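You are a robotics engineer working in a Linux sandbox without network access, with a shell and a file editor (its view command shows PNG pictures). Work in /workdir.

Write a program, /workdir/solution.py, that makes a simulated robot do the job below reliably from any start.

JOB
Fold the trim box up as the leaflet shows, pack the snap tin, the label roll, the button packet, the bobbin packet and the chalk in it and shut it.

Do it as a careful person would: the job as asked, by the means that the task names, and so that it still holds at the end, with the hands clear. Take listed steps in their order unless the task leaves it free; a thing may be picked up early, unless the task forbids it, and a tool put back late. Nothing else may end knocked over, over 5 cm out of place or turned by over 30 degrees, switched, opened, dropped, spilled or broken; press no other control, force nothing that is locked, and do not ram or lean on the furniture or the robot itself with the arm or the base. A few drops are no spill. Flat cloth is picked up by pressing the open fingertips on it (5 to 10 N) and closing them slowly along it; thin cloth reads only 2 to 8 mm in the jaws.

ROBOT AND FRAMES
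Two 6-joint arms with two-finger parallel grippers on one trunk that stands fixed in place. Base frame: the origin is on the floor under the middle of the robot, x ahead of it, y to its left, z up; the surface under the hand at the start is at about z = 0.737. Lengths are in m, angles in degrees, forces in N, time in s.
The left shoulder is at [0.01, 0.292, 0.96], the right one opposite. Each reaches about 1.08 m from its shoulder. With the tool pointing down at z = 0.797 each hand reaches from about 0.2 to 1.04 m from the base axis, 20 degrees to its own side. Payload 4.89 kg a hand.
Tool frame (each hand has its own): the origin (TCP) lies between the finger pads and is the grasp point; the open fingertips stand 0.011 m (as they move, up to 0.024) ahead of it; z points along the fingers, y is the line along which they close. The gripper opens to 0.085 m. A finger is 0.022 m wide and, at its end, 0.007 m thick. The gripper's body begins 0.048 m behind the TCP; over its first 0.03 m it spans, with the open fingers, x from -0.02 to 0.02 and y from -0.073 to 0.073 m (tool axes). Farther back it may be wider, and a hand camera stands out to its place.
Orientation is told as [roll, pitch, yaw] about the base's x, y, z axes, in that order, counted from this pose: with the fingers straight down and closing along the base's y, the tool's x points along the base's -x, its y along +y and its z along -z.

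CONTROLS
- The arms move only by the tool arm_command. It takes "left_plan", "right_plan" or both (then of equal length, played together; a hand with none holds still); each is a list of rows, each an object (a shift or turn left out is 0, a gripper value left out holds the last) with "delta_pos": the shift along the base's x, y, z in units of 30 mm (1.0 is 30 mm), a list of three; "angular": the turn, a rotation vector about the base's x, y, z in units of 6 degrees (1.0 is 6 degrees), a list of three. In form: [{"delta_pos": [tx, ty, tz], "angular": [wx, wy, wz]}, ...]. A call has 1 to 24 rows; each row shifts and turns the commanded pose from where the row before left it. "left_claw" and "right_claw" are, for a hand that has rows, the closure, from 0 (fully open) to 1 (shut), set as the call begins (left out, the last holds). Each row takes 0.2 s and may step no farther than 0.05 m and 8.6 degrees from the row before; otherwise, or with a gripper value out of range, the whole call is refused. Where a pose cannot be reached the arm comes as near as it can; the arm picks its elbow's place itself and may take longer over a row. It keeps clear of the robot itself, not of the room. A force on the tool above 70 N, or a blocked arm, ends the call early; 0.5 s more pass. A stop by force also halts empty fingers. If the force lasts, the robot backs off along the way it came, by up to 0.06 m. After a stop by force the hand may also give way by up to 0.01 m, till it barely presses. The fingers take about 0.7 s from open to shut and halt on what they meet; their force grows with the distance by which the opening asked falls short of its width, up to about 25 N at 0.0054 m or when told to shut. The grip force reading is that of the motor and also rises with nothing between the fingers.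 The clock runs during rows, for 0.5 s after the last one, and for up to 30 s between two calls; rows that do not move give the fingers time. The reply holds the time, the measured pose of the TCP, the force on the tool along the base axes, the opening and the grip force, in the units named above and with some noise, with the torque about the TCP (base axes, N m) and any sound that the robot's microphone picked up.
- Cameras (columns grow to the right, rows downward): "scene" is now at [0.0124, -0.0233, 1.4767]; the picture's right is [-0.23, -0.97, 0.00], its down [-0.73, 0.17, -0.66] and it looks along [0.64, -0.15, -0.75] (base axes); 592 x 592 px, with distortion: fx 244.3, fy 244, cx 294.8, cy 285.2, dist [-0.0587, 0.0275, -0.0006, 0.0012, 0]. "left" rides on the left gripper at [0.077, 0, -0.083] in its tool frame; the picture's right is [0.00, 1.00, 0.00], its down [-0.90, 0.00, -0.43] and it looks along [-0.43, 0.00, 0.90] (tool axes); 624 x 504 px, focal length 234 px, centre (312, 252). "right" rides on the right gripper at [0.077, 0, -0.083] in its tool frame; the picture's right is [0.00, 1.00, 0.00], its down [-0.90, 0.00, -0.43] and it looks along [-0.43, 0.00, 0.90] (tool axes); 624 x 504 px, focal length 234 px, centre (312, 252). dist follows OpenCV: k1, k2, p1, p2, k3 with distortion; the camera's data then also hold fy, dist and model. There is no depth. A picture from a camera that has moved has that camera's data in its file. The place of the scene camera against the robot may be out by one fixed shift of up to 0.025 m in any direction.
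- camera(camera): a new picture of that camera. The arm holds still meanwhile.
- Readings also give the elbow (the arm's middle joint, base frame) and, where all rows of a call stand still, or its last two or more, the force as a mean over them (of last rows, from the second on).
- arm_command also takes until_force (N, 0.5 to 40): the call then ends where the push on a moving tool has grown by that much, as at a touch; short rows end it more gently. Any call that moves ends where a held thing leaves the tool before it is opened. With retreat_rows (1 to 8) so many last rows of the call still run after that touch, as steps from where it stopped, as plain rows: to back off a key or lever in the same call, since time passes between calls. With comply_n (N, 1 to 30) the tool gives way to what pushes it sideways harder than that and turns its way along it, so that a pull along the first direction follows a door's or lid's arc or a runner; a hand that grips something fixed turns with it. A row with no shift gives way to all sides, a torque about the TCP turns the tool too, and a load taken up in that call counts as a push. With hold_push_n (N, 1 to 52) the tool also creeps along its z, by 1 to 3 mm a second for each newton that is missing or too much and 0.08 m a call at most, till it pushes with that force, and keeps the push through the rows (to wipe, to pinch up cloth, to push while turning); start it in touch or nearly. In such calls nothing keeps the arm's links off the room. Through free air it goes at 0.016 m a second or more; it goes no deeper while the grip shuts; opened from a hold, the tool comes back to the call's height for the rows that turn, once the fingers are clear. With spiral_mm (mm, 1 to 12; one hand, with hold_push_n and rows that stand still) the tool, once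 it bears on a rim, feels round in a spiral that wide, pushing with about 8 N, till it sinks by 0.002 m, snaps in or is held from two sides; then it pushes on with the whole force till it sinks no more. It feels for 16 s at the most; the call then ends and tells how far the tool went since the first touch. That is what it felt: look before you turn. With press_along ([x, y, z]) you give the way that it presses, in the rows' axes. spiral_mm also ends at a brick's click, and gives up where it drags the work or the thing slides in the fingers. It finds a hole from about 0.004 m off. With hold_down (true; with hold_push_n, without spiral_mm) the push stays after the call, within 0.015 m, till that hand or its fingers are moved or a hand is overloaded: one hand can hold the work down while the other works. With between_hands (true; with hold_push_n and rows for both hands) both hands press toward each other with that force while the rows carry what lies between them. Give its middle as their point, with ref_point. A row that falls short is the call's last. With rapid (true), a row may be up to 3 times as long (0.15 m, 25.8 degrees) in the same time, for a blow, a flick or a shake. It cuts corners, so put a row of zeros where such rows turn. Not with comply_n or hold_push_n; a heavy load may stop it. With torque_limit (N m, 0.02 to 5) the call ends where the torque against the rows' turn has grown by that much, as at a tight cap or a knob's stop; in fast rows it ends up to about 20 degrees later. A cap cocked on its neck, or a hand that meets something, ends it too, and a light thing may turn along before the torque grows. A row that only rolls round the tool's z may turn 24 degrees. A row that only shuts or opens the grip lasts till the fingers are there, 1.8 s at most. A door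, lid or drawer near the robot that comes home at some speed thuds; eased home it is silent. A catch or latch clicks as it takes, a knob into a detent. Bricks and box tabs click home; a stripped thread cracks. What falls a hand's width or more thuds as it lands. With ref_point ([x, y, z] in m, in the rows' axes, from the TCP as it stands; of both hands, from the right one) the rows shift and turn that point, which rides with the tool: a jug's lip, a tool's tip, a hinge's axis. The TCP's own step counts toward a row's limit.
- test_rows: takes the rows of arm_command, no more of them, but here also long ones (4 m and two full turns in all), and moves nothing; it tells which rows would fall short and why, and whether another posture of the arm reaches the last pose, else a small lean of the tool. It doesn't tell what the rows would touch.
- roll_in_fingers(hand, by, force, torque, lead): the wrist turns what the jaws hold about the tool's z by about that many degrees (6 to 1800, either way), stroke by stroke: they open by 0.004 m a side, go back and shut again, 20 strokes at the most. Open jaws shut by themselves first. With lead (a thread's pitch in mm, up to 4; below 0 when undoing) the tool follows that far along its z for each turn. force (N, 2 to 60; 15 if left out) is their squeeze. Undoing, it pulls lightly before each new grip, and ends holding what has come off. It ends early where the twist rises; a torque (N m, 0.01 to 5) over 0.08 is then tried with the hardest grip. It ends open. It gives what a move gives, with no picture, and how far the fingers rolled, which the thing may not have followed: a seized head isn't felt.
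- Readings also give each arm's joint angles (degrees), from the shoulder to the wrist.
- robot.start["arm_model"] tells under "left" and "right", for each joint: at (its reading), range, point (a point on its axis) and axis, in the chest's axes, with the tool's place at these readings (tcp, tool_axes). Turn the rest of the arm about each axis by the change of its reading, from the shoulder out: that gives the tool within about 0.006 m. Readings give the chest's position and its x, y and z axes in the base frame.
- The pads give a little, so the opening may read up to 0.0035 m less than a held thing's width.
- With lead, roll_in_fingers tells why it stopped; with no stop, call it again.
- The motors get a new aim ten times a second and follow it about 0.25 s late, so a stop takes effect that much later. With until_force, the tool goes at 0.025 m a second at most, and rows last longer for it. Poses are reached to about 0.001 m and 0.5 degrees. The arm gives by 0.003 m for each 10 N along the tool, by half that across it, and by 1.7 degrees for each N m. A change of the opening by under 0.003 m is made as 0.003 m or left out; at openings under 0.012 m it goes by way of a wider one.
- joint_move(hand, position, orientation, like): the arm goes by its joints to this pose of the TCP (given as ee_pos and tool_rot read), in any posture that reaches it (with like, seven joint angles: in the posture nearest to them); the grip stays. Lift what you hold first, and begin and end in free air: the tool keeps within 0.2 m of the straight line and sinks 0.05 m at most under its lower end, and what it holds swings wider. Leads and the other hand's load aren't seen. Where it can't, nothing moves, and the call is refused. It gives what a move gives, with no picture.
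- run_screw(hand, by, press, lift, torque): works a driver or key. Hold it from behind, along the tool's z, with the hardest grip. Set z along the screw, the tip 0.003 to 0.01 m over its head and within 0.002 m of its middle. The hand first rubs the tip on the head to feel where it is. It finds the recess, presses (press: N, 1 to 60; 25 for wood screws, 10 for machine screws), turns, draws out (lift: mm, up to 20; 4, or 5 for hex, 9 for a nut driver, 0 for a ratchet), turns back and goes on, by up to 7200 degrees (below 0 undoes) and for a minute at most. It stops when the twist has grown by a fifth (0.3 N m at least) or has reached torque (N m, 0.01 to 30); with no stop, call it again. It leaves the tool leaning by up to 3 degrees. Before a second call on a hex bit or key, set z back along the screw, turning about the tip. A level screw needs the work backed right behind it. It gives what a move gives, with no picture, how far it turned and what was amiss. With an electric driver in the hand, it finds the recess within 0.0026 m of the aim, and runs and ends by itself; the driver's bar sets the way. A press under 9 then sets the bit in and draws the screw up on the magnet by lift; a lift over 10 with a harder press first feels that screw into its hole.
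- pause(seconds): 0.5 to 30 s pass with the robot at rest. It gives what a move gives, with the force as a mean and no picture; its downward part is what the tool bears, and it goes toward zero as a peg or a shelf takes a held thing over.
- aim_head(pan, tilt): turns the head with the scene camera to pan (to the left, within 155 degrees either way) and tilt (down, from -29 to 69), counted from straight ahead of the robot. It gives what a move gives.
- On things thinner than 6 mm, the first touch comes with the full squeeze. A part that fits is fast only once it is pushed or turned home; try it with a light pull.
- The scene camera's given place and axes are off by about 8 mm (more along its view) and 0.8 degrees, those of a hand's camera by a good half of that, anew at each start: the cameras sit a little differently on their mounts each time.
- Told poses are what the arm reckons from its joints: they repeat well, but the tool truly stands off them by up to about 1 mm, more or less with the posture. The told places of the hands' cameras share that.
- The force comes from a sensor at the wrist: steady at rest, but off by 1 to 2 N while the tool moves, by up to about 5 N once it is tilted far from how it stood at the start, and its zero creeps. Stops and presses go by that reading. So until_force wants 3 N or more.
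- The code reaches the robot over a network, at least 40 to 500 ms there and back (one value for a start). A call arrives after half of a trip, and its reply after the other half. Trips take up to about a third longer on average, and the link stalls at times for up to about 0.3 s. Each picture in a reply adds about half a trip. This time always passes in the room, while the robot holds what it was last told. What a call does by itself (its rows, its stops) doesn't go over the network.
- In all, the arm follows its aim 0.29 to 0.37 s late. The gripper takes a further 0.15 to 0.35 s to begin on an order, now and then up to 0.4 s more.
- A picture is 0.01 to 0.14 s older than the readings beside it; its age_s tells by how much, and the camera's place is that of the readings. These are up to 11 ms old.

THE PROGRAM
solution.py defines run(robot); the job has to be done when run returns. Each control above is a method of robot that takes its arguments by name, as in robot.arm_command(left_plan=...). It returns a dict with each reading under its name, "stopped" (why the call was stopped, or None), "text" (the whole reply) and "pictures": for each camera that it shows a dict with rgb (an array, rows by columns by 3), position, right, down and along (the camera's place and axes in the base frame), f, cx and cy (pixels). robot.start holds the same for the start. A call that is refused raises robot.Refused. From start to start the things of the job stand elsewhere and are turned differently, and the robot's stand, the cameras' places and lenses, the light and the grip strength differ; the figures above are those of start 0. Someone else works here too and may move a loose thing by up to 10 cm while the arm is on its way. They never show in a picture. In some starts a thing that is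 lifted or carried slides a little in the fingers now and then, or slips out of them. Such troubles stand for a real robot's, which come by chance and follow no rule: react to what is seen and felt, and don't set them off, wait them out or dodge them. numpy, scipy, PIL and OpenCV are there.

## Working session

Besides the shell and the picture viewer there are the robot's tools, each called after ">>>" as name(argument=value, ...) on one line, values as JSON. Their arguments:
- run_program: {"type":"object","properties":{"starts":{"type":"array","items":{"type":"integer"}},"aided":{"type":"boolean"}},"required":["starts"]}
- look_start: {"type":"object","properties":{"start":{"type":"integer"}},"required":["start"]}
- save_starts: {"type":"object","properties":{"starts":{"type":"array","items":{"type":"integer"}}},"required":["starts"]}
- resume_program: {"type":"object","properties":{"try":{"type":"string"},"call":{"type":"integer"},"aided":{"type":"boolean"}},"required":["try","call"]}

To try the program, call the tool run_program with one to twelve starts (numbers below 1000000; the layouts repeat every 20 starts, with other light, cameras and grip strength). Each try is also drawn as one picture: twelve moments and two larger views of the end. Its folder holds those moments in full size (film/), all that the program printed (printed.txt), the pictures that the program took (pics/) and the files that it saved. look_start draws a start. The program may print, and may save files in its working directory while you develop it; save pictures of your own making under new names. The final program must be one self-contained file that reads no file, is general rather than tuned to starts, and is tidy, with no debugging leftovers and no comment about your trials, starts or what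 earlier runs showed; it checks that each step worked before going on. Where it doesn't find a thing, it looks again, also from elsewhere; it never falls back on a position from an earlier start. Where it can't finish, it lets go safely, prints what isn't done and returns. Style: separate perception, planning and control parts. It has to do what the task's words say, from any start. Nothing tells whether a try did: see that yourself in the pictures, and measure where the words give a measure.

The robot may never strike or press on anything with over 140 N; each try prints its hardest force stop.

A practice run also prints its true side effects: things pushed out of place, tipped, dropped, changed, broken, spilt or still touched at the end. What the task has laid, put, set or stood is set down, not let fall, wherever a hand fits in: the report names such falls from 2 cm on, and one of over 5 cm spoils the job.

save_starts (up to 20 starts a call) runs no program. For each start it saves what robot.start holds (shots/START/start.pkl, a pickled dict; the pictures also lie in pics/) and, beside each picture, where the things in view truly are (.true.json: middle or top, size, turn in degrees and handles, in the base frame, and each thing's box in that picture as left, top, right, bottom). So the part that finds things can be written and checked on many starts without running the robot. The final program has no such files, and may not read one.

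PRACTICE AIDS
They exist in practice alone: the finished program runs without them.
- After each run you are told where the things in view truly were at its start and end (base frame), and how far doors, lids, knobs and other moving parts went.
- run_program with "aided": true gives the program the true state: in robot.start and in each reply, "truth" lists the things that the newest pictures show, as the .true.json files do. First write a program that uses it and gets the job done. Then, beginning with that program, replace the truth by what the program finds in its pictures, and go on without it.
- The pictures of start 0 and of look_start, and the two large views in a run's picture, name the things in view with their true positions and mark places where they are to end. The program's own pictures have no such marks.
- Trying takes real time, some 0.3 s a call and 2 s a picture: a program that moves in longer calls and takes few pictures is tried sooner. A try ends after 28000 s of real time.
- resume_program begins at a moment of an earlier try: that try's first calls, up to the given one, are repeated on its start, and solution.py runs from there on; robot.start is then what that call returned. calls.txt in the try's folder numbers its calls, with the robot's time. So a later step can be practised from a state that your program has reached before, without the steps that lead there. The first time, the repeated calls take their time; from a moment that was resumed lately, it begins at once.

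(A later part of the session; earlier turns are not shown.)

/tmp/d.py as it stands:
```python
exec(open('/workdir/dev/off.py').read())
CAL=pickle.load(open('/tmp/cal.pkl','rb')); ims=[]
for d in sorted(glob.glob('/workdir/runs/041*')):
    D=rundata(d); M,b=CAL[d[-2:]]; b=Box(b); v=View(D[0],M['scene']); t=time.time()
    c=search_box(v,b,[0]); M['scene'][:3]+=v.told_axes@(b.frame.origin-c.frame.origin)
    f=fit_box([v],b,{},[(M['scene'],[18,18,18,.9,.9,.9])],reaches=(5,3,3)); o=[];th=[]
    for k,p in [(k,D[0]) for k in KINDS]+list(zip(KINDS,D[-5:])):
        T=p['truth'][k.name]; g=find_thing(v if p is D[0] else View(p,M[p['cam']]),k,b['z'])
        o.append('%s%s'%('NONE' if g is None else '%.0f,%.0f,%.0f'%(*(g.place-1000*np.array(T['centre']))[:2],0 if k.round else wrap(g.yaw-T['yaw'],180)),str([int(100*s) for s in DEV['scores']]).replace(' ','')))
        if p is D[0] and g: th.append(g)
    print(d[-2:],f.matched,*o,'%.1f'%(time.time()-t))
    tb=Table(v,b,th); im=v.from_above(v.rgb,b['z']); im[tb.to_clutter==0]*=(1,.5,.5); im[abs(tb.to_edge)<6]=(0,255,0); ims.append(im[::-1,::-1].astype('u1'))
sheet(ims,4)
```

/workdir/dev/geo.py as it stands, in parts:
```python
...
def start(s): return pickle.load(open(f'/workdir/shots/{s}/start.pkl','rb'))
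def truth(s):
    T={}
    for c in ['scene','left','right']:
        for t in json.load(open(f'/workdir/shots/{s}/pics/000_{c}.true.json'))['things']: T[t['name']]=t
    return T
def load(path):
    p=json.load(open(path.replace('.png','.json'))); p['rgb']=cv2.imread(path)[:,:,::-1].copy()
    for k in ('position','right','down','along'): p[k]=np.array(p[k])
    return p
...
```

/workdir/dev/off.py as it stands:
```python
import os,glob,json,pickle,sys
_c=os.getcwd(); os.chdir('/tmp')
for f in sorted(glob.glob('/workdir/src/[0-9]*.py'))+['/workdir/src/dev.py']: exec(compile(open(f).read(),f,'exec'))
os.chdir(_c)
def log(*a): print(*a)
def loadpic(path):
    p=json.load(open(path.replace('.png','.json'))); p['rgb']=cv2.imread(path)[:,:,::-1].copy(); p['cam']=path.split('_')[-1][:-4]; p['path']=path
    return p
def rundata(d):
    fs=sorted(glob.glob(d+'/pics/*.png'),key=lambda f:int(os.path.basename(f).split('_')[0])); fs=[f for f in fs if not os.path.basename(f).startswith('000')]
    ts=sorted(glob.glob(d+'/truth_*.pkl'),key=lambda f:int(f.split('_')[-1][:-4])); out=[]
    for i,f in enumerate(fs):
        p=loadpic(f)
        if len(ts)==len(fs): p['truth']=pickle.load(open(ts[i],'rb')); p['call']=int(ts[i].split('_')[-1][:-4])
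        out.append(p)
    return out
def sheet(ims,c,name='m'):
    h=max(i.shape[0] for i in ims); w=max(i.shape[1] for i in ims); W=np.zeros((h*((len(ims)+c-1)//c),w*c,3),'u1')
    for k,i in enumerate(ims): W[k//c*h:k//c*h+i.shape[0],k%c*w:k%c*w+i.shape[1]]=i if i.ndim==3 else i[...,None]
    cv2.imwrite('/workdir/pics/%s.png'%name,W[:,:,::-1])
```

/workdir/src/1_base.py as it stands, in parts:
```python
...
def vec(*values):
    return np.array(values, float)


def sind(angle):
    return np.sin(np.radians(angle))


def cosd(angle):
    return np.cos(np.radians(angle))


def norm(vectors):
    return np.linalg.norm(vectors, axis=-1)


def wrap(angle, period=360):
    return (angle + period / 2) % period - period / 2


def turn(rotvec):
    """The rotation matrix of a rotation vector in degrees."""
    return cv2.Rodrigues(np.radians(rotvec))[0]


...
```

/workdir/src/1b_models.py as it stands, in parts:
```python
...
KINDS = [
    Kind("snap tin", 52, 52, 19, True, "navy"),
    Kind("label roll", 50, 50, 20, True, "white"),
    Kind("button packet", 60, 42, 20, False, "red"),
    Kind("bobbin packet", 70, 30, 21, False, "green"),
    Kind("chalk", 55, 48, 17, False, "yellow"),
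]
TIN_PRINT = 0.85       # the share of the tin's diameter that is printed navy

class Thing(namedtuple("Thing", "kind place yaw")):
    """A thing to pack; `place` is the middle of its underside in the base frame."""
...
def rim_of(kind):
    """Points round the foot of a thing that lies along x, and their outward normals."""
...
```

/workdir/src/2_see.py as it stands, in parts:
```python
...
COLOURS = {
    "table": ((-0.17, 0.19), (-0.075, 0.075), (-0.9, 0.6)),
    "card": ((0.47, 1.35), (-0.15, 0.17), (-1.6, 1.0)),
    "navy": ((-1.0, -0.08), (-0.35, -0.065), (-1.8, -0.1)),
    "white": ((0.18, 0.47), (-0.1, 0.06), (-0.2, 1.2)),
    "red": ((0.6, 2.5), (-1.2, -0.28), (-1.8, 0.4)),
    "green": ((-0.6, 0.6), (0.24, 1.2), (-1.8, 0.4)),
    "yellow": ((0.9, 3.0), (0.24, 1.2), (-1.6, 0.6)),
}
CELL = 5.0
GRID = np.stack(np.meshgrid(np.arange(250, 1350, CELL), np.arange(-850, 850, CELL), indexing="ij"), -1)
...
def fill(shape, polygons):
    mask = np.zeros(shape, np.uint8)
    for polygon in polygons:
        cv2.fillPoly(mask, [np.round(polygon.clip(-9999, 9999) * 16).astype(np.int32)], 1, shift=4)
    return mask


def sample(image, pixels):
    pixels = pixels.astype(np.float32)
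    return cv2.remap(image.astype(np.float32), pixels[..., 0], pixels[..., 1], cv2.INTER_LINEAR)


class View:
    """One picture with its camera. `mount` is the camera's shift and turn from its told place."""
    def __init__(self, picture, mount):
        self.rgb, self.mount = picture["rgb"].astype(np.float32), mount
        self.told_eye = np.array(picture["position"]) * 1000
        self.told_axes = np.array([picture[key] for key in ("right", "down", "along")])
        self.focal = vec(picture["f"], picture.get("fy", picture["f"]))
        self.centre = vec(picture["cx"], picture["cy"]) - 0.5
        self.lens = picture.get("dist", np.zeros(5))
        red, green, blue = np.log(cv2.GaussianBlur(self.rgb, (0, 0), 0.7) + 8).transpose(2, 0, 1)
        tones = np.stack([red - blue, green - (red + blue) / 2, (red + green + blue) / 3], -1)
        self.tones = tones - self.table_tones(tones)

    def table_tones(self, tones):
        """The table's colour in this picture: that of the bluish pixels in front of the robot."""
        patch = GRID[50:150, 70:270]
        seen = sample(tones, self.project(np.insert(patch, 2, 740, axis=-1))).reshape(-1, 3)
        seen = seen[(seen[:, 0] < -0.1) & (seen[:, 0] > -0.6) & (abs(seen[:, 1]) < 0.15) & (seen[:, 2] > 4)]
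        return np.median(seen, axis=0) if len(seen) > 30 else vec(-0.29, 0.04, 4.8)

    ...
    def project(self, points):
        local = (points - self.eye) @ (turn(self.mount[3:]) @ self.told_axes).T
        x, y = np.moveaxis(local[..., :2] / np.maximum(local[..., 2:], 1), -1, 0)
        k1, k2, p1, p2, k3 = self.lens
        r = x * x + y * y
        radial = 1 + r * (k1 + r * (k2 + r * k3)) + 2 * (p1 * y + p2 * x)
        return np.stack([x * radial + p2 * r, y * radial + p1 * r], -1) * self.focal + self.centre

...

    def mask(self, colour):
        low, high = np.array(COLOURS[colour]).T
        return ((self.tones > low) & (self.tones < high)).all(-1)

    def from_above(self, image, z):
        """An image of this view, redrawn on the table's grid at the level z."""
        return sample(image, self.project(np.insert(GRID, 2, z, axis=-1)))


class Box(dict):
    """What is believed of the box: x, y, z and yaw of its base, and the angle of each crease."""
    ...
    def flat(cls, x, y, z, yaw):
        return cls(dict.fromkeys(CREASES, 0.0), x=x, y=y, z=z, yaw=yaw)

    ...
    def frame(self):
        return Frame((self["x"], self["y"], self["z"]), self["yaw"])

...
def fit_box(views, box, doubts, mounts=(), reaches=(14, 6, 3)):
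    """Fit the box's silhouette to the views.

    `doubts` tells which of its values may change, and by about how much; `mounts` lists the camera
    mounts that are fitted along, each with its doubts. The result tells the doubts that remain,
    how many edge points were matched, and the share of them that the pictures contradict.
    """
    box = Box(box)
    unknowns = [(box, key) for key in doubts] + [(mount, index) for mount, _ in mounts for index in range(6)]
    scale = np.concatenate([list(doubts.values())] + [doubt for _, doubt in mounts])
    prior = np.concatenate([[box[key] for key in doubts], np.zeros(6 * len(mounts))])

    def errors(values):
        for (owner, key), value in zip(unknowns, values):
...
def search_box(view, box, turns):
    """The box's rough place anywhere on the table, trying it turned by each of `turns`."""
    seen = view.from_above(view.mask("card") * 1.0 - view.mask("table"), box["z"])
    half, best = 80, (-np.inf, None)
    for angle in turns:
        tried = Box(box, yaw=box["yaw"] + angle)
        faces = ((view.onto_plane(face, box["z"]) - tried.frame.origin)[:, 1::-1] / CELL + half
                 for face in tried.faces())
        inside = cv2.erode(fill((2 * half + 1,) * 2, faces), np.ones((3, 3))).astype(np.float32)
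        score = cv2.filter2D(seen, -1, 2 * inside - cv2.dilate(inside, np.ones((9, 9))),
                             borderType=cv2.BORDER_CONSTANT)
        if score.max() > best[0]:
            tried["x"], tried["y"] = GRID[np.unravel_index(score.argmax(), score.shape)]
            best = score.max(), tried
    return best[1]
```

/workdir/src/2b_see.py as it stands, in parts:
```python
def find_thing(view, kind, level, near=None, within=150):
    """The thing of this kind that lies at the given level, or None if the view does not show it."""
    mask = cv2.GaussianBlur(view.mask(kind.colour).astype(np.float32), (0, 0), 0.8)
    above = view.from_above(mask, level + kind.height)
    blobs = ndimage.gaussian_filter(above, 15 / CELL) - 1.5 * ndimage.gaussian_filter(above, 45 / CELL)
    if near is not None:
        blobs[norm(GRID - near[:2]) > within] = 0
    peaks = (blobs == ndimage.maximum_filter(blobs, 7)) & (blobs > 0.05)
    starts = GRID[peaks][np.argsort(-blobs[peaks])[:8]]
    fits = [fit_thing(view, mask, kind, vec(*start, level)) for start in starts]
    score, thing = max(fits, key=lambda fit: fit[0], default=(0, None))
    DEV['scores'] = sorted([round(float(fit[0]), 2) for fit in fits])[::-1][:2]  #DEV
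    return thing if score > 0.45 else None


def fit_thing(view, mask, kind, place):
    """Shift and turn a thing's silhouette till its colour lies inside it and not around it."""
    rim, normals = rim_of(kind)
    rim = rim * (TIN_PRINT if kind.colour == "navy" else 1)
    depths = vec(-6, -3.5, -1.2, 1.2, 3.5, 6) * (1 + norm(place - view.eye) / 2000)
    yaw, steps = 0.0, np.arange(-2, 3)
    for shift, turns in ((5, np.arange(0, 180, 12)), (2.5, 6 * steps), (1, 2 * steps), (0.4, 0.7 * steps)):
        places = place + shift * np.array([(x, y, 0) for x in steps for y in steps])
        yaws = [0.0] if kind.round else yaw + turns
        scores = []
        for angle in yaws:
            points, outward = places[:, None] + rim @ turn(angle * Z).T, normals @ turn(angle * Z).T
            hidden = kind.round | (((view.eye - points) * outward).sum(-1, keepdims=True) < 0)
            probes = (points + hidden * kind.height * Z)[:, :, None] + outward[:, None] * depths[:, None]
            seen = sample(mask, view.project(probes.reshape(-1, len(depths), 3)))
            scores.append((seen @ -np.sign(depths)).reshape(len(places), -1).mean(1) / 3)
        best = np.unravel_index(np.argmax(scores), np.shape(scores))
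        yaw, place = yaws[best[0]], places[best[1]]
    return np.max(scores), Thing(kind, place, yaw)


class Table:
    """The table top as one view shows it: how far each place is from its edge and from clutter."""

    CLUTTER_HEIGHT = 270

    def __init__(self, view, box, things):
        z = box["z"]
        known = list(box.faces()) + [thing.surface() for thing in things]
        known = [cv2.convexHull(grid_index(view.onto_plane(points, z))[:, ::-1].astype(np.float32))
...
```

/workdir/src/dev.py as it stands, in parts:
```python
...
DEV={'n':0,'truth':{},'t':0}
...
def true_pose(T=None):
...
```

View /workdir/pics/m.png

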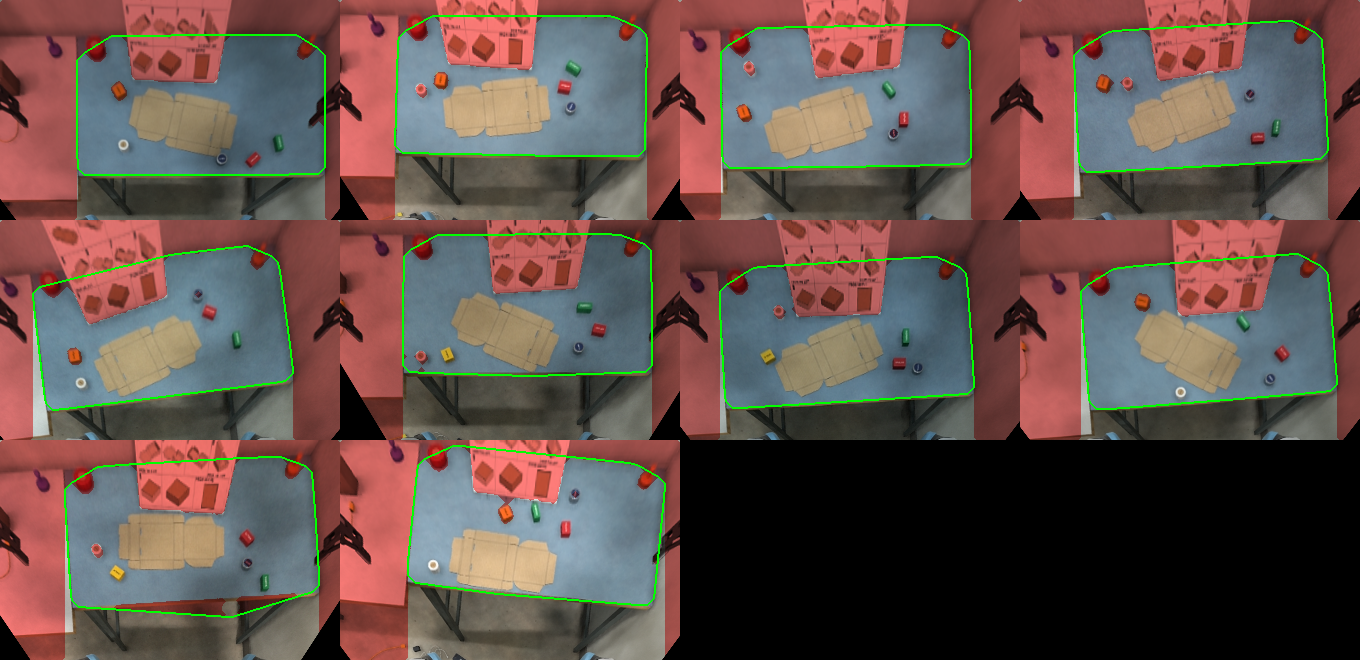

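```bash
cd /workdir && cat > /tmp/e.py <<'E'
exec(open('/workdir/dev/off.py').read())
CAL=pickle.load(open('/tmp/cal.pkl','rb')); ims=[]
PAL={'table':(0,90,160),'card':(150,100,40),'navy':(255,0,255),'white':(255,255,255),'red':(255,0,0),'green':(0,255,0),'yellow':(255,255,0)}
def classes(v):
    o=np.zeros(v.rgb.shape,'u1')
    for k,c in PAL.items(): o[v.mask(k)]=c
    return o
for d in sorted(glob.glob('/workdir/runs/041*'))[::2]+['/workdir/runs/041_start35']:
    D=rundata(d); M,b=CAL[d[-2:]]; b=Box(b); v=View(D[0],M['scene'])
    c=search_box(v,b,[0]); M['scene'][:3]+=v.told_axes@(b.frame.origin-c.frame.origin)
    for k,p in [(KINDS[i],D[0]) for i in (0,1,4)]+[(KINDS[i],D[i-5]) for i in (0,1,3,4)]:
        w=View(p,M[p['cam']]); uv=w.project(1000*np.array(p['truth'][k.name]['centre'])); r=50 if p['cam']!='scene' else 14; u,vv=uv.astype(int)
        ims+=[np.vstack([cv2.resize(i[vv-r:vv+r,u-r:u+r],(100,100),interpolation=cv2.INTER_NEAREST) for i in (p['rgb'],classes(w))])]
sheet(ims,14)
E
python3 /tmp/e.py
```

```text
(no output)
```

View /workdir/pics/m.png

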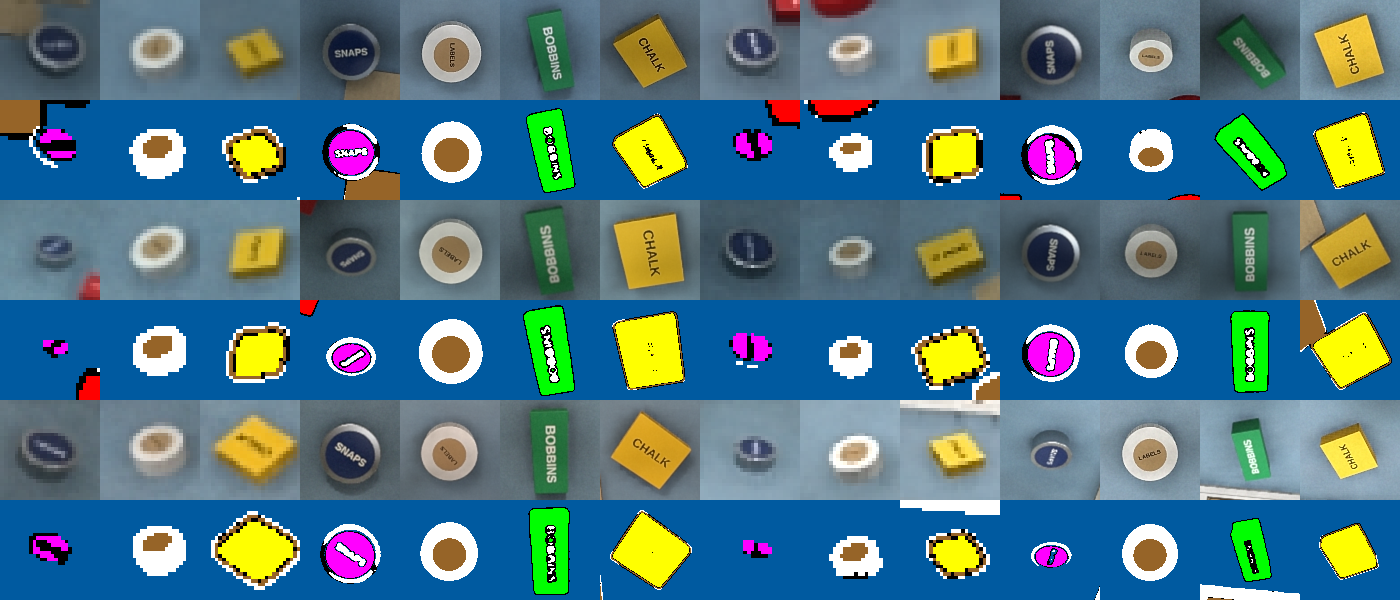

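```bash
cd /workdir && python3 - <<'E'
f='src/2b_see.py'; s=open(f).read()
i=s.index('class Table')
s='''def find_thing(view, kind, level, near=None, within=150):
    """The thing of this kind that lies at the given level, or None if the view does not show it."""
    mask = cv2.GaussianBlur(view.mask(kind.colour).astype(np.float32), (0, 0), 0.8)
    above = view.from_above(mask, level + kind.height)
    blobs = ndimage.gaussian_filter(above, 15 / CELL) - 1.5 * ndimage.gaussian_filter(above, 45 / CELL)
    if near is not None:
        blobs[norm(GRID - near[:2]) > within] = 0
    peaks = (blobs == ndimage.maximum_filter(blobs, 7)) & (blobs > 0.05)
    starts = GRID[peaks][np.argsort(-blobs[peaks])[:10]]
    things = [fit_thing(view, mask, kind, vec(*start, level)) for start in starts]
    scores = [likeness(view, thing) for thing in things]
    DEV['scores'] = sorted([round(float(score), 2) for score in scores])[::-1][:2]  #DEV
    return things[np.argmax(scores)] if max(scores, default=0) > 0.35 else None


def silhouette(view, kind, places, yaw):
    """Points on the outline of a thing's colour, for each of the places, and their normals."""
    rim, normals = (part @ turn(yaw * Z).T for part in rim_of(kind))
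    if kind.colour == "navy":
        return places[:, None] + rim * TIN_PRINT + kind.height * Z, normals
    foot = places[:, None] + rim
    hidden = ((view.eye - foot) * normals).sum(-1, keepdims=True) < 0
    return foot + hidden * kind.height * Z, normals


def fit_thing(view, mask, kind, place):
    """Shift and turn a thing's silhouette till its colour lies inside it and not around it."""
    depths = vec(-6, -3.5, -1.2, 1.2, 3.5, 6) * (1 + norm(place - view.eye) / 2000)
    yaw, steps = 0.0, np.arange(-2, 3)
    for shift, turns in ((5, np.arange(0, 180, 12)), (2.5, 6 * steps), (1, 2 * steps), (0.4, 0.7 * steps)):
        places = place + shift * np.array([(x, y, 0) for x in steps for y in steps])
        yaws = [0.0] if kind.round else yaw + turns
        scores = []
        for angle in yaws:
            points, normals = silhouette(view, kind, places, angle)
            probes = points[:, :, None] + normals[:, None] * depths[:, None]
            seen = sample(mask, view.project(probes.reshape(-1, len(depths), 3)))
            scores.append((seen @ -np.sign(depths)).reshape(len(places), -1).sum(1))
        best = np.unravel_index(np.argmax(scores), np.shape(scores))
        yaw, place = yaws[best[0]], places[best[1]]
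    return Thing(kind, place, yaw)


def likeness(view, thing):
    """From 0 to 1: does the thing's colour show on its top, with table or card all round it?"""
    def share(points, *colours):
        return sum(sample(view.mask(colour), view.project(points[None])).mean() for colour in colours)

    kind = thing.kind
    (outline,), normals = silhouette(view, kind, thing.place[None], thing.yaw)
    around = outline + 11 * normals
    top, rim = thing.place + kind.height * Z, rim_of(kind)[0] @ turn(thing.yaw * Z).T
    if kind.colour == "white":
        on_top = share(top + 0.8 * rim, "white") * min(1, 2 * share(top + 0.2 * rim, "card"))
    else:
        on_top = min(1, 1.4 * share(top + 0.55 * rim, kind.colour))
    return on_top * max(0, 1 - 3 * share(around, kind.colour)) * min(1, 2 * share(around, "table", "card"))


'''+s[i:]
open(f,'w').write(s)
f='src/2_see.py'; s=open(f).read()
s=s.replace('"navy": ((-1.0, -0.08), (-0.35, -0.065), (-1.8, -0.1))','"navy": ((-1.0, 0.02), (-0.35, -0.055), (-1.8, -0.05))').replace('"yellow": ((0.9, 3.0), (0.24, 1.2)','"yellow": ((0.7, 3.5), (0.17, 1.5)')
open(f,'w').write(s)
f='src/1b_models.py'; s=open(f).read()
s=s.replace("TIN_PRINT = 0.85 ","TIN_PRINT = 0.8  ")
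open(f,'w').write(s)
E
python3 /tmp/d.py
cat > /tmp/f.py <<'E'
exec(open('/workdir/dev/off.py').read())
sys.path.insert(0,'/workdir/dev'); import geo
for s in range(20):
    p=geo.start(s)['pictures']['scene']; T=geo.truth(s); v=View(p,np.zeros(6)); o=[]
    b=search_box(v,Box.flat(700,0,740,0),range(-180,180,5))
    for k in KINDS:
        g=find_thing(v,k,740)
        o.append('%s%s'%('NONE' if g is None else '%.0f'%norm((g.place-1000*np.array(T[k.name]['centre']))[:2]) if k.name in T else '?',str([int(100*s) for s in DEV['scores']]).replace(' ','')))
    print(s,wrap(vec(b['x'],b['y'],b['z'],b['yaw'])-true_pose(T)).round(),*o)
E
python3 /tmp/f.py
```

```text
20 277 0,1,0[100] -0,-2,0[100,0] 2,3,-0[100,25] -0,5,5[100] 0,-3,-1[100] 0,0,0[100] 0,0,0[100,0] 1,1,-1[100] 0,1,0[100] 1,-1,0[100] 1.5
21 281 4,3,0[100] NONE[0,0] 2,2,0[100,26] 1,3,8[100] -2,-2,3[100,3] 2,-0,0[100] 1,-1,0[100,13] 1,-0,0[100] 1,1,2[100] -1,0,0[100] 1.5
23 282 3,3,0[100] NONE[18,0] 3,3,-1[100,23] 1,3,2[100] -0,-4,3[100] 3,0,0[100] NONE[0,0] 2,1,0[100] 2,1,1[100] 0,-0,0[100] 1.5
24 252 0,3,0[100] NONE[0,0] 2,2,-4[100,32] 0,2,0[100] -2,-4,-1[100,1] 1,1,0[100] NONE[0,0] 1,0,1[100] 1,0,-1[100] 1,0,-1[100] 1.6
27 280 -3,3,0[100] 3,0,0[96,14] -1,4,7[100,42] 2,3,2[100] -1,-2,3[100] 1,0,0[100] 1,0,0[100,0] 1,0,0[100] 1,0,0[100] 0,0,-1[100] 1.5
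29 271 2,1,0[100] 5,1,0[86,0] 1,2,-1[100,28] -0,2,-1[100] 2,-2,3[100,4] 1,0,0[100] 0,-0,0[100,0] 1,-0,1[100] 1,0,0[100] 0,-0,1[100] 1.6
31 262 2,2,0[100] NONE[23,22] 2,0,-1[100,25] 3,2,1[100] -0,-1,-1[100] 1,-0,0[100] NONE[0,0] 0,0,0[100] 1,0,0[100] 0,1,-1[100] 1.5
32 269 6,1,0[100] NONE[27,16] 4,3,3[100,17] 2,3,3[100] -1,-0,7[100,3] 2,-2,0[100] 1,0,0[100,0] 2,-2,1[100] 3,-1,1[100] 1,0,1[100] 1.7
33 219 2,1,0[100] NONE[0,0] 2,2,2[100,27] 2,1,3[100] 2,-2,1[100,1] 2,-1,0[100] 0,-1,0[100,0] 2,-0,1[100] 1,-0,0[100] 1,-0,0[100] 1.6
35 208 -4,4,0[100] 4,-2,0[90,25] -2,2,-1[100,39] -3,1,1[100] -1,0,-8[100,3] -1,0,0[100] NONE[0,0] 0,0,0[100] NONE[33] 2,-2,0[100] 1.6
0 [ -3. -11.   3.   2.] 9[100] 10[99,28] 6[100,33] 5[100] 13[92,1]
1 [ 9.  5. -2. -1.] 22[100] 8[69,33] 22[100] 22[100] 9[100,1]
2 [16.  9. -9. -0.] 20[100] NONE[2,0] 20[100,50] 23[100] 31[54,3]
3 [-11. -14.  -4.  -1.] 21[100] NONE[9,0] 22[100,34] 22[100] 13[100]
4 [21. 10.  0. -1.] 30[100] NONE[0,0] 25[100,54] 28[100] 26[100]
5 [ 2. 11.  3.  1.] 14[100] 9[100,20] 14[100,28] 14[100] 8[100]
6 [ 4. 29. -0.  0.] 32[100] 30[97,0] 28[100,45] 30[100] 33[100]
7 [-39.  -3.   5.   0.] 38[100] 38[97,0] 33[100,23] 30[100] 43[100]
8 [-17.  -2.  -4.   3.] 11[100] 28[100,0] 11[100,21] 11[100] 22[100]
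9 [ 25. -16.  -6.   3.] 26[100] 29[90,23] 27[100] 26[100] 27[100,12]
10 [-3. -8.  1.  1.] 15[100,13] 13[93,19] 11[100] 6[100] 12[100]
11 [ 17. -10.   8.  -2.] 22[100] 26[95,17] 23[100,32] 23[100] 25[100]
12 [-2. 22.  1. -2.] 20[100] 22[100,38] 20[100,33] 20[100] 23[100]
13 [-17. -19.   7.   0.] 25[95] 25[99,0] 20[100,43] 23[100] 24[100,2]
14 [12. -9. -0. -1.] 13[100] 21[94,7] 15[100] 13[100] 21[100,2]
15 [19. -1.  4. -2.] 13[100] 16[98,25] 17[100,53] 18[100] 14[100]
16 [33. 27. -9. -3.] 38[100] 59[100,18] 34[100,24] 45[100] 73[100]
17 [ 11. -26.  -9.  -2.] 32[100] NONE[0,0] 34[100,35] 28[100] 25[100,5]
18 [  5. -29.   3.  -1.] 31[100] 25[97,3] 33[100] 32[100] NONE[6,4]
19 [ 25.   5. -10.   2.] 22[100,9] NONE[0,0] 17[100,100] 30[100] NONE[4,4]
```

```bash
cd /workdir && python3 - <<'E'
f='src/2b_see.py'; s=open(f).read()
s=s.replace('''    above = view.from_above(mask, level + kind.height)
    blobs = ndimage.gaussian_filter(above, 15 / CELL) - 1.5 * ndimage.gaussian_filter(above, 45 / CELL)
''','''    own, ground = (view.from_above(image, level + kind.height)
                   for image in (mask, view.mask("table") | view.mask("card")))
    blobs = ndimage.gaussian_filter(own, 18 / CELL) * ndimage.gaussian_filter(ground, 60 / CELL) ** 2
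''').replace("(blobs > 0.05)","(blobs > 0.02)").replace("[:10]]","[:16]]").replace("> 0.35 else","> 0.5 else")
s=s.replace("in ((5, np.arange(0, 180, 12)), (2.5, 6 * steps), (1, 2 * steps), (0.4, 0.7 * steps)):","in ((7, np.arange(0, 180, 15)), (4, 8 * steps), (1.5, 3 * steps), (0.5, steps)):")
s=s.replace("share(top + 0.55 * rim, kind.colour))","share(top + (0.55 if kind.round else 0.75) * rim, kind.colour))")
open(f,'w').write(s)
f='src/2_see.py'; s=open(f).read()
s=s.replace('''        self.tones = tones - self.table_tones(tones)
''','''        tones -= self.table_tones(tones)
        self.masks = {colour: (cv2.inRange(tones, *zip(*ranges)) > 0).astype(np.float32)
                      for colour, ranges in COLOURS.items()}
''')
s=s.replace('''    def mask(self, colour):
        low, high = np.array(COLOURS[colour]).T
        return ((self.tones > low) & (self.tones < high)).all(-1)

''','').replace('cv2.remap(image.astype(np.float32),','cv2.remap(image,').replace('view.mask("card") * 1.0 -','view.mask("card") -')
s=s.replace("    mask = np.zeros(shape, np.uint8)","    mask = np.zeros(shape, np.float32)").replace("np.ones((3, 3))).astype(np.float32)","np.ones((3, 3)))")
import re
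s=re.sub(r'view\.mask\(([^()]*)\)',r'view.masks[\1]',s); open(f,'w').write(s)
f='src/2b_see.py'; s=open(f).read()
s=re.sub(r'view\.mask\(([^()]*)\)',r'view.masks[\1]',s).replace('].astype(np.float32), (0, 0)','], (0, 0)').replace('view.masks["table"] | view','view.masks["table"] + view'); open(f,'w').write(s)
E
python3 /tmp/d.py; python3 /tmp/f.py | grep NONE
```

```text
20 277 0,1,0[100] 2,-2,0[98,30] 2,3,0[100,27] 0,4,4[100] 0,-3,0[100] 0,0,0[100] 0,0,0[100,18] 1,1,-1[100] 0,1,0[100] 2,-0,0[100] 0.4
21 281 4,3,0[100] -0,-3,0[95,28] 2,2,0[100,26] 1,3,7[100] -2,-2,4[100] 2,0,0[100] 1,-0,0[100,0] 1,0,0[100] 1,1,2[100] -2,0,1[100] 0.4
23 282 4,4,0[100] 1,-2,0[93,33] 3,3,-2[100,28] 2,3,4[100] 0,-4,2[100] 3,0,0[100] 0,0,0[100,5] 2,0,0[100] 2,1,1[100] 0,-0,0[100] 0.4
24 252 0,3,0[100] 2,-2,0[94,28] 2,2,-4[100,27] 0,2,0[100] -2,-4,-1[100] 1,0,0[100] 1,0,0[100,6] 1,0,1[100] 1,0,-1[100] 1,0,-1[100] 0.4
27 280 -3,3,0[100] 2,0,0[97,34] -1,4,6[100,37] 2,3,1[100] -1,-2,3[100] 1,0,0[100] 0,0,0[100,10] 0,0,0[100] 1,0,0[100] 0,0,0[100] 0.4
29 271 3,2,0[100] 6,2,0[85,39] 0,2,-1[100,28] -0,2,0[100] 2,-2,3[100,5] 1,0,0[100] 0,-0,0[100,0] 1,0,1[100] 1,0,0[100] 0,-0,0[100] 0.4
31 262 2,2,0[100] -0,0,0[96,33] 2,0,-2[100,36] 2,2,2[100] 0,-1,-1[100] 2,-0,0[100] 0,0,0[100,0] 0,0,0[100] 1,0,0[100] 0,1,0[100] 0.4
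32 269 6,1,0[100] 4,-2,0[100,27] 4,2,2[100,22] 2,3,3[100] -1,0,7[100] 2,-2,0[100] 1,0,0[100,16] 2,-2,1[100] 3,-1,1[100] 2,0,1[100] 0.4
33 219 2,1,0[100] 1,-3,0[99,31] 2,2,1[100,28] 2,2,3[100] 2,-2,0[100] 2,-0,0[100] 0,-1,0[100,28] 2,-0,1[100] 1,-0,0[100] 1,-0,0[100] 0.4
35 208 -4,4,0[100] 4,-2,0[90,31] -2,2,-1[100,17] -5,0,2[100] -1,0,-7[100] -0,0,0[100] 2,-1,0[100,32] 0,0,0[100] -7,-0,-1[100] 2,-2,0[100] 0.4
2 [16.  9. -9. -0.] 20[100] 30[96,45] 19[100,51] 23[100] NONE[40]
3 [-11. -14.  -4.  -1.] 21[100] NONE[44,26] 22[100,25] 22[100] 13[100]
18 [  5. -29.   3.  -1.] 30[100] 25[75,23] 33[100] 32[100] NONE[6]
19 [ 25.   5. -10.   2.] 22[100] 28[99,36] 17[100,100] 30[100] NONE[]
```

```bash
cd /workdir && python3 - <<'E'
f='src/2b_see.py'; s=open(f).read()
s=s.replace('''    mask = cv2.GaussianBlur(view.masks[kind.colour], (0, 0), 0.8)
''','''    mask = view.masks[kind.colour]
    if kind.colour != "white":
        mask = ndimage.binary_fill_holes(mask).astype(np.float32)
    mask = cv2.GaussianBlur(mask, (0, 0), 0.8)
''').replace('share(top + 0.8 * rim, "white") *','share(top + 0.8 * rim, "white") ** 2 *')
open(f,'w').write(s)
E
python3 /tmp/d.py | cut -c1-200 | tail -5
cat > dev/slots.py <<'E'
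exec(open('/workdir/dev/off.py').read())
from scipy.optimize import minimize
rng=np.random.default_rng(int(sys.argv[1])); ALL=len(sys.argv)>2
A=np.arange(0,360,5); U=np.c_[cosd(A),sind(A)]
def rect(a,b,sp): return abs(cosd(A-sp))*a+abs(sind(A-sp))*b
res=[]; t0=time.time()
while time.time()-t0<100:
    order=rng.permutation(5); lw=[(k.length,k.width) if rng.random()<.75 else (k.width,k.length) for k in KINDS]; sp0=rng.choice([0,90],5)
    I,J=np.array([(order[i],order[j]) for i in range(5) for j in range(5) if (j!=i if ALL else j<i)]).T
    def cons(v):
        P=v[:10].reshape(5,2); sp=np.r_[v[10:12],sp0[2:]]
        foot=np.array([np.full(72,k.width/2) if k.round else rect(l/2,w/2,s) for k,(l,w),s in zip(KINDS,lw,sp)])
        lo=np.array([rect(11,w/2+3+np.interp(21-(k.height-11),(6,45),(12,30)),s) for k,(l,w),s in zip(KINDS,lw,sp)])
        hi=np.array([rect(11,w/2+3+np.interp(47-(k.height-11),(6,45),(12,30)),s) for k,(l,w),s in zip(KINDS,lw,sp)])
        e=P@U[::18].T; d=(P[J]-P[I])@U.T
        return np.r_[((85.5,81.5,85.5,75)-e-foot[:,::18]).ravel(),((90,81.5,90,78)-e-hi[:,::18]).ravel()+3,(d-foot[I]-foot[J]).max(1),(d-lo[I]-foot[J]).max(1)+2]-v[12]
    v=np.r_[rng.uniform(-50,50,10),rng.uniform(-90,90,2),-10]
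    r=minimize(lambda v:-v[12],v,jac=lambda v:-np.eye(13)[12],constraints={'type':'ineq','fun':cons},method='SLSQP',options={'maxiter':40})
    res.append((r.x[12]+cons(r.x).min(),[(KINDS[i].name[:6],*r.x[2*i:2*i+2].round().astype(int).tolist(),int(wrap(np.r_[r.x[10:12],sp0[2:]][i],180)),lw[i][1]) for i in order]))
print(len(res))
for s,l in sorted(res,key=lambda r:-r[0])[:5]: print('%.1f'%s,l)
E
(OMP_NUM_THREADS=1 python3 dev/slots.py 1 > /tmp/s1 & OMP_NUM_THREADS=1 python3 dev/slots.py 2 all > /tmp/s2; wait; cat /tmp/s1 /tmp/s2)
```

```text
29 271 2,2,0[100] 6,2,0[72,17] 0,2,-1[100,11] -0,2,0[100] 2,-2,3[100,5] 1,0,0[100] 0,-0,0[100,0] 1,0,1[100] 1,0,0[100] 0,-0,0[100] 0.6
31 262 2,2,0[100] -0,0,0[91,12] 2,0,-2[100,36] 2,2,2[100] 0,-1,-1[100] 2,-0,0[100] 0,0,0[100,0] 0,0,0[100] 1,0,0[100] 0,1,0[100] 0.5
32 269 6,1,0[100] 4,-2,0[99,10] 4,2,2[100,9] 2,3,3[100] -1,0,7[100] 2,-2,0[100] 1,0,0[100,3] 2,-2,1[100] 3,-1,1[100] 2,0,1[100] 0.6
33 219 2,1,0[100] 1,-3,0[98,12] 2,2,1[100,16] 2,2,3[100] 2,-2,0[100] 2,-0,0[100] 0,-1,0[100,10] 2,-0,1[100] 1,-0,0[100] 1,-0,0[100] 0.5
35 208 -4,4,0[100] 4,-2,0[80,11] -2,2,-1[100,16] -5,0,2[100] -1,0,-7[100] -0,0,0[100] 2,-1,0[100,14] 0,0,0[100] 0,1,0[100] 2,-2,0[100] 1.0
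969
6.4 [('snap t', 53, -12, 7, 52), ('chalk', 31, 48, -90, 48), ('bobbin', -8, -34, -90, 30), ('label ', -54, -16, -7, 50), ('button', -36, 45, -90, 42)]
6.1 [('chalk', 32, 10, -90, 48), ('button', 27, -48, -90, 60), ('snap t', -53, 22, 0, 52), ('label ', -37, -33, -52, 50), ('bobbin', 22, 59, -90, 70)]
5.7 [('chalk', -32, 48, -90, 48), ('bobbin', -9, -23, -90, 30), ('button', 34, 46, -90, 42), ('label ', -55, -20, 23, 50), ('snap t', 45, -24, -36, 52)]
5.6 [('button', 18, -13, -90, 60), ('chalk', -48, -6, 0, 48), ('snap t', -31, 50, -70, 52), ('bobbin', 20, -54, -90, 70), ('label ', 34, 42, -60, 50)]
5.4 [('bobbin', 65, -11, 0, 70), ('button', -37, -40, -90, 42), ('snap t', -42, 30, -42, 52), ('chalk', 17, -12, 0, 48), ('label ', 30, 50, -73, 50)]
903
4.2 [('chalk', -54, -22, 0, 48), ('label ', 2, 9, 57, 50), ('button', 26, -49, -90, 60), ('bobbin', 2, 62, -90, 70), ('snap t', 55, 23, 6, 52)]
3.9 [('chalk', 34, 50, -90, 48), ('snap t', -18, 13, 28, 52), ('label ', -29, -46, 75, 50), ('bobbin', -67, 12, 0, 70), ('button', 38, -20, -90, 42)]
3.7 [('button', 36, -40, -90, 42), ('bobbin', -24, 63, -90, 70), ('label ', -38, 13, -55, 50), ('snap t', 32, 24, -85, 52), ('chalk', -30, -44, -90, 48)]
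3.4 [('label ', -57, 25, -8, 50), ('bobbin', -32, -37, -90, 30), ('snap t', 29, -45, -83, 52), ('chalk', 8, 26, 0, 48), ('button', 61, 21, 0, 60)]
3.3 [('label ', -34, -47, 77, 50), ('chalk', 52, 26, 0, 48), ('button', -61, 21, 0, 60), ('snap t', -5, 12, 6, 52), ('bobbin', 47, -33, 0, 30)]
```

```bash
cd /workdir && sed -i 's/order=rng.permutation(5)/order=np.arange(5)/; s/t0<100/t0<200/' dev/slots.py; (OMP_NUM_THREADS=1 python3 dev/slots.py 1 > /tmp/s1 & OMP_NUM_THREADS=1 python3 dev/slots.py 2 > /tmp/s2; wait; cat /tmp/s1 /tmp/s2)
```

```text
2168
5.4 [('snap t', -29, 50, 79, 52), ('label ', 20, 21, -69, 50), ('button', 2, -40, -90, 42), ('bobbin', 65, -10, 0, 70), ('chalk', -53, -20, 0, 48)]
5.4 [('snap t', 54, 22, 19, 52), ('label ', -22, 16, 60, 50), ('button', 37, -40, -90, 42), ('bobbin', -22, 61, -90, 70), ('chalk', -31, -42, -90, 48)]
5.4 [('snap t', 54, 16, -4, 52), ('label ', -5, -9, 73, 50), ('button', -59, 2, 0, 60), ('bobbin', 16, -55, -90, 70), ('chalk', -9, 49, -90, 48)]
5.3 [('snap t', 19, -15, 6, 52), ('label ', -29, -45, 75, 50), ('button', 1, 46, -90, 42), ('bobbin', 65, 5, 0, 70), ('chalk', -53, 24, 0, 48)]
5.3 [('snap t', -54, -10, -2, 52), ('label ', -10, -45, -80, 50), ('button', 50, -20, 0, 42), ('bobbin', 43, 41, -90, 30), ('chalk', -32, 49, -90, 48)]
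2159
5.8 [('snap t', -6, 49, 70, 52), ('label ', 0, -8, -40, 50), ('button', -58, 13, 0, 60), ('bobbin', 17, -54, -90, 70), ('chalk', 55, 20, 0, 55)]
5.8 [('snap t', -5, 50, 71, 52), ('label ', -55, 22, 8, 50), ('button', -36, -39, -90, 42), ('bobbin', 45, 7, 0, 30), ('chalk', 32, -42, -90, 48)]
5.6 [('snap t', 12, 50, -71, 52), ('label ', 55, 14, -15, 50), ('button', -50, 27, 0, 42), ('bobbin', -43, -34, -90, 30), ('chalk', 19, -42, -90, 48)]
5.5 [('snap t', -54, -8, 23, 52), ('label ', -11, -44, -81, 50), ('button', 50, -25, 0, 42), ('bobbin', 43, 39, -90, 30), ('chalk', -18, 48, -90, 48)]
5.5 [('snap t', 7, -8, -14, 52), ('label ', -5, 51, 80, 50), ('button', 59, -5, 0, 60), ('bobbin', 0, -55, -90, 70), ('chalk', -52, 4, 0, 48)]
```

```bash
cd /workdir; grep -h -i "stop" runs/0[0-4]*/log.txt | sed -E 's/^[ 0-9]*//; s/STOP [0-9]+//; s/row [0-9]+/row N/' | cut -c1-260 | sort | uniq -c | sort -rn | grep -v "as much as" | head -12; grep -c -i "STOP" runs/0[23]*/log.txt runs/040*/log.txt | grep -v ':0'; sed -n 22p runs/041_start20/calls.txt | cut -c1-600
```

```text
      2  stopped in row N (right hand): the force on the tool passed its limit at 76 N (the readings are from after the stop); the commanded pose is now the measured one
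      1 extra 41 {'stops so far': '1, the hardest at 85 N'}
      1 extra 40 {'stops so far': '1, the hardest at 85 N'}
      1 extra 39 {'stops so far': '1, the hardest at 85 N'}
      1 extra 38 {'stops so far': '1, the hardest at 85 N'}
      1 extra 37 {'stops so far': '1, the hardest at 85 N'}
      1 extra 36 {'stops so far': '1, the hardest at 85 N'}
      1 extra 34 {'stops so far': '1, the hardest at 85 N'}
      1 extra 33 {'stops so far': '1, the hardest at 85 N'}
      1 extra 32 {'stops so far': '1, the hardest at 85 N'}
      1 extra 31 {'stops so far': '1, the hardest at 85 N'}
      1 extra 30 {'stops so far': '1, the hardest at 85 N'}
runs/021_start19/log.txt:22
runs/024_start19/log.txt:6
runs/032_start19/log.txt:1
22 30.4 s arm_command
```

```bash
cd /workdir && grep -rh -i -E "left the|leaves the|held" runs/*/log.txt runs/*/printed.txt runs/*/calls.txt | grep -v -E "^[0-9]+ held" | cut -c1-300 | sort | uniq | head -5; grep -h "as much as" runs/00*/log.txt runs/00*/printed.txt | head -1 | cut -c1-400
```

```text
   STOP 20 stopped in row 4 (right hand): the held thing left the tool; the commanded pose is now the measured one
   STOP 31 stopped in row 3 (left hand): the held thing left the tool; the commanded pose is now the measured one
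   STOP 3 stopped in row 11 (right hand): the force on the tool changed by as much as was asked; the commanded pose now lies on the row's line, as far along as the tool got
```

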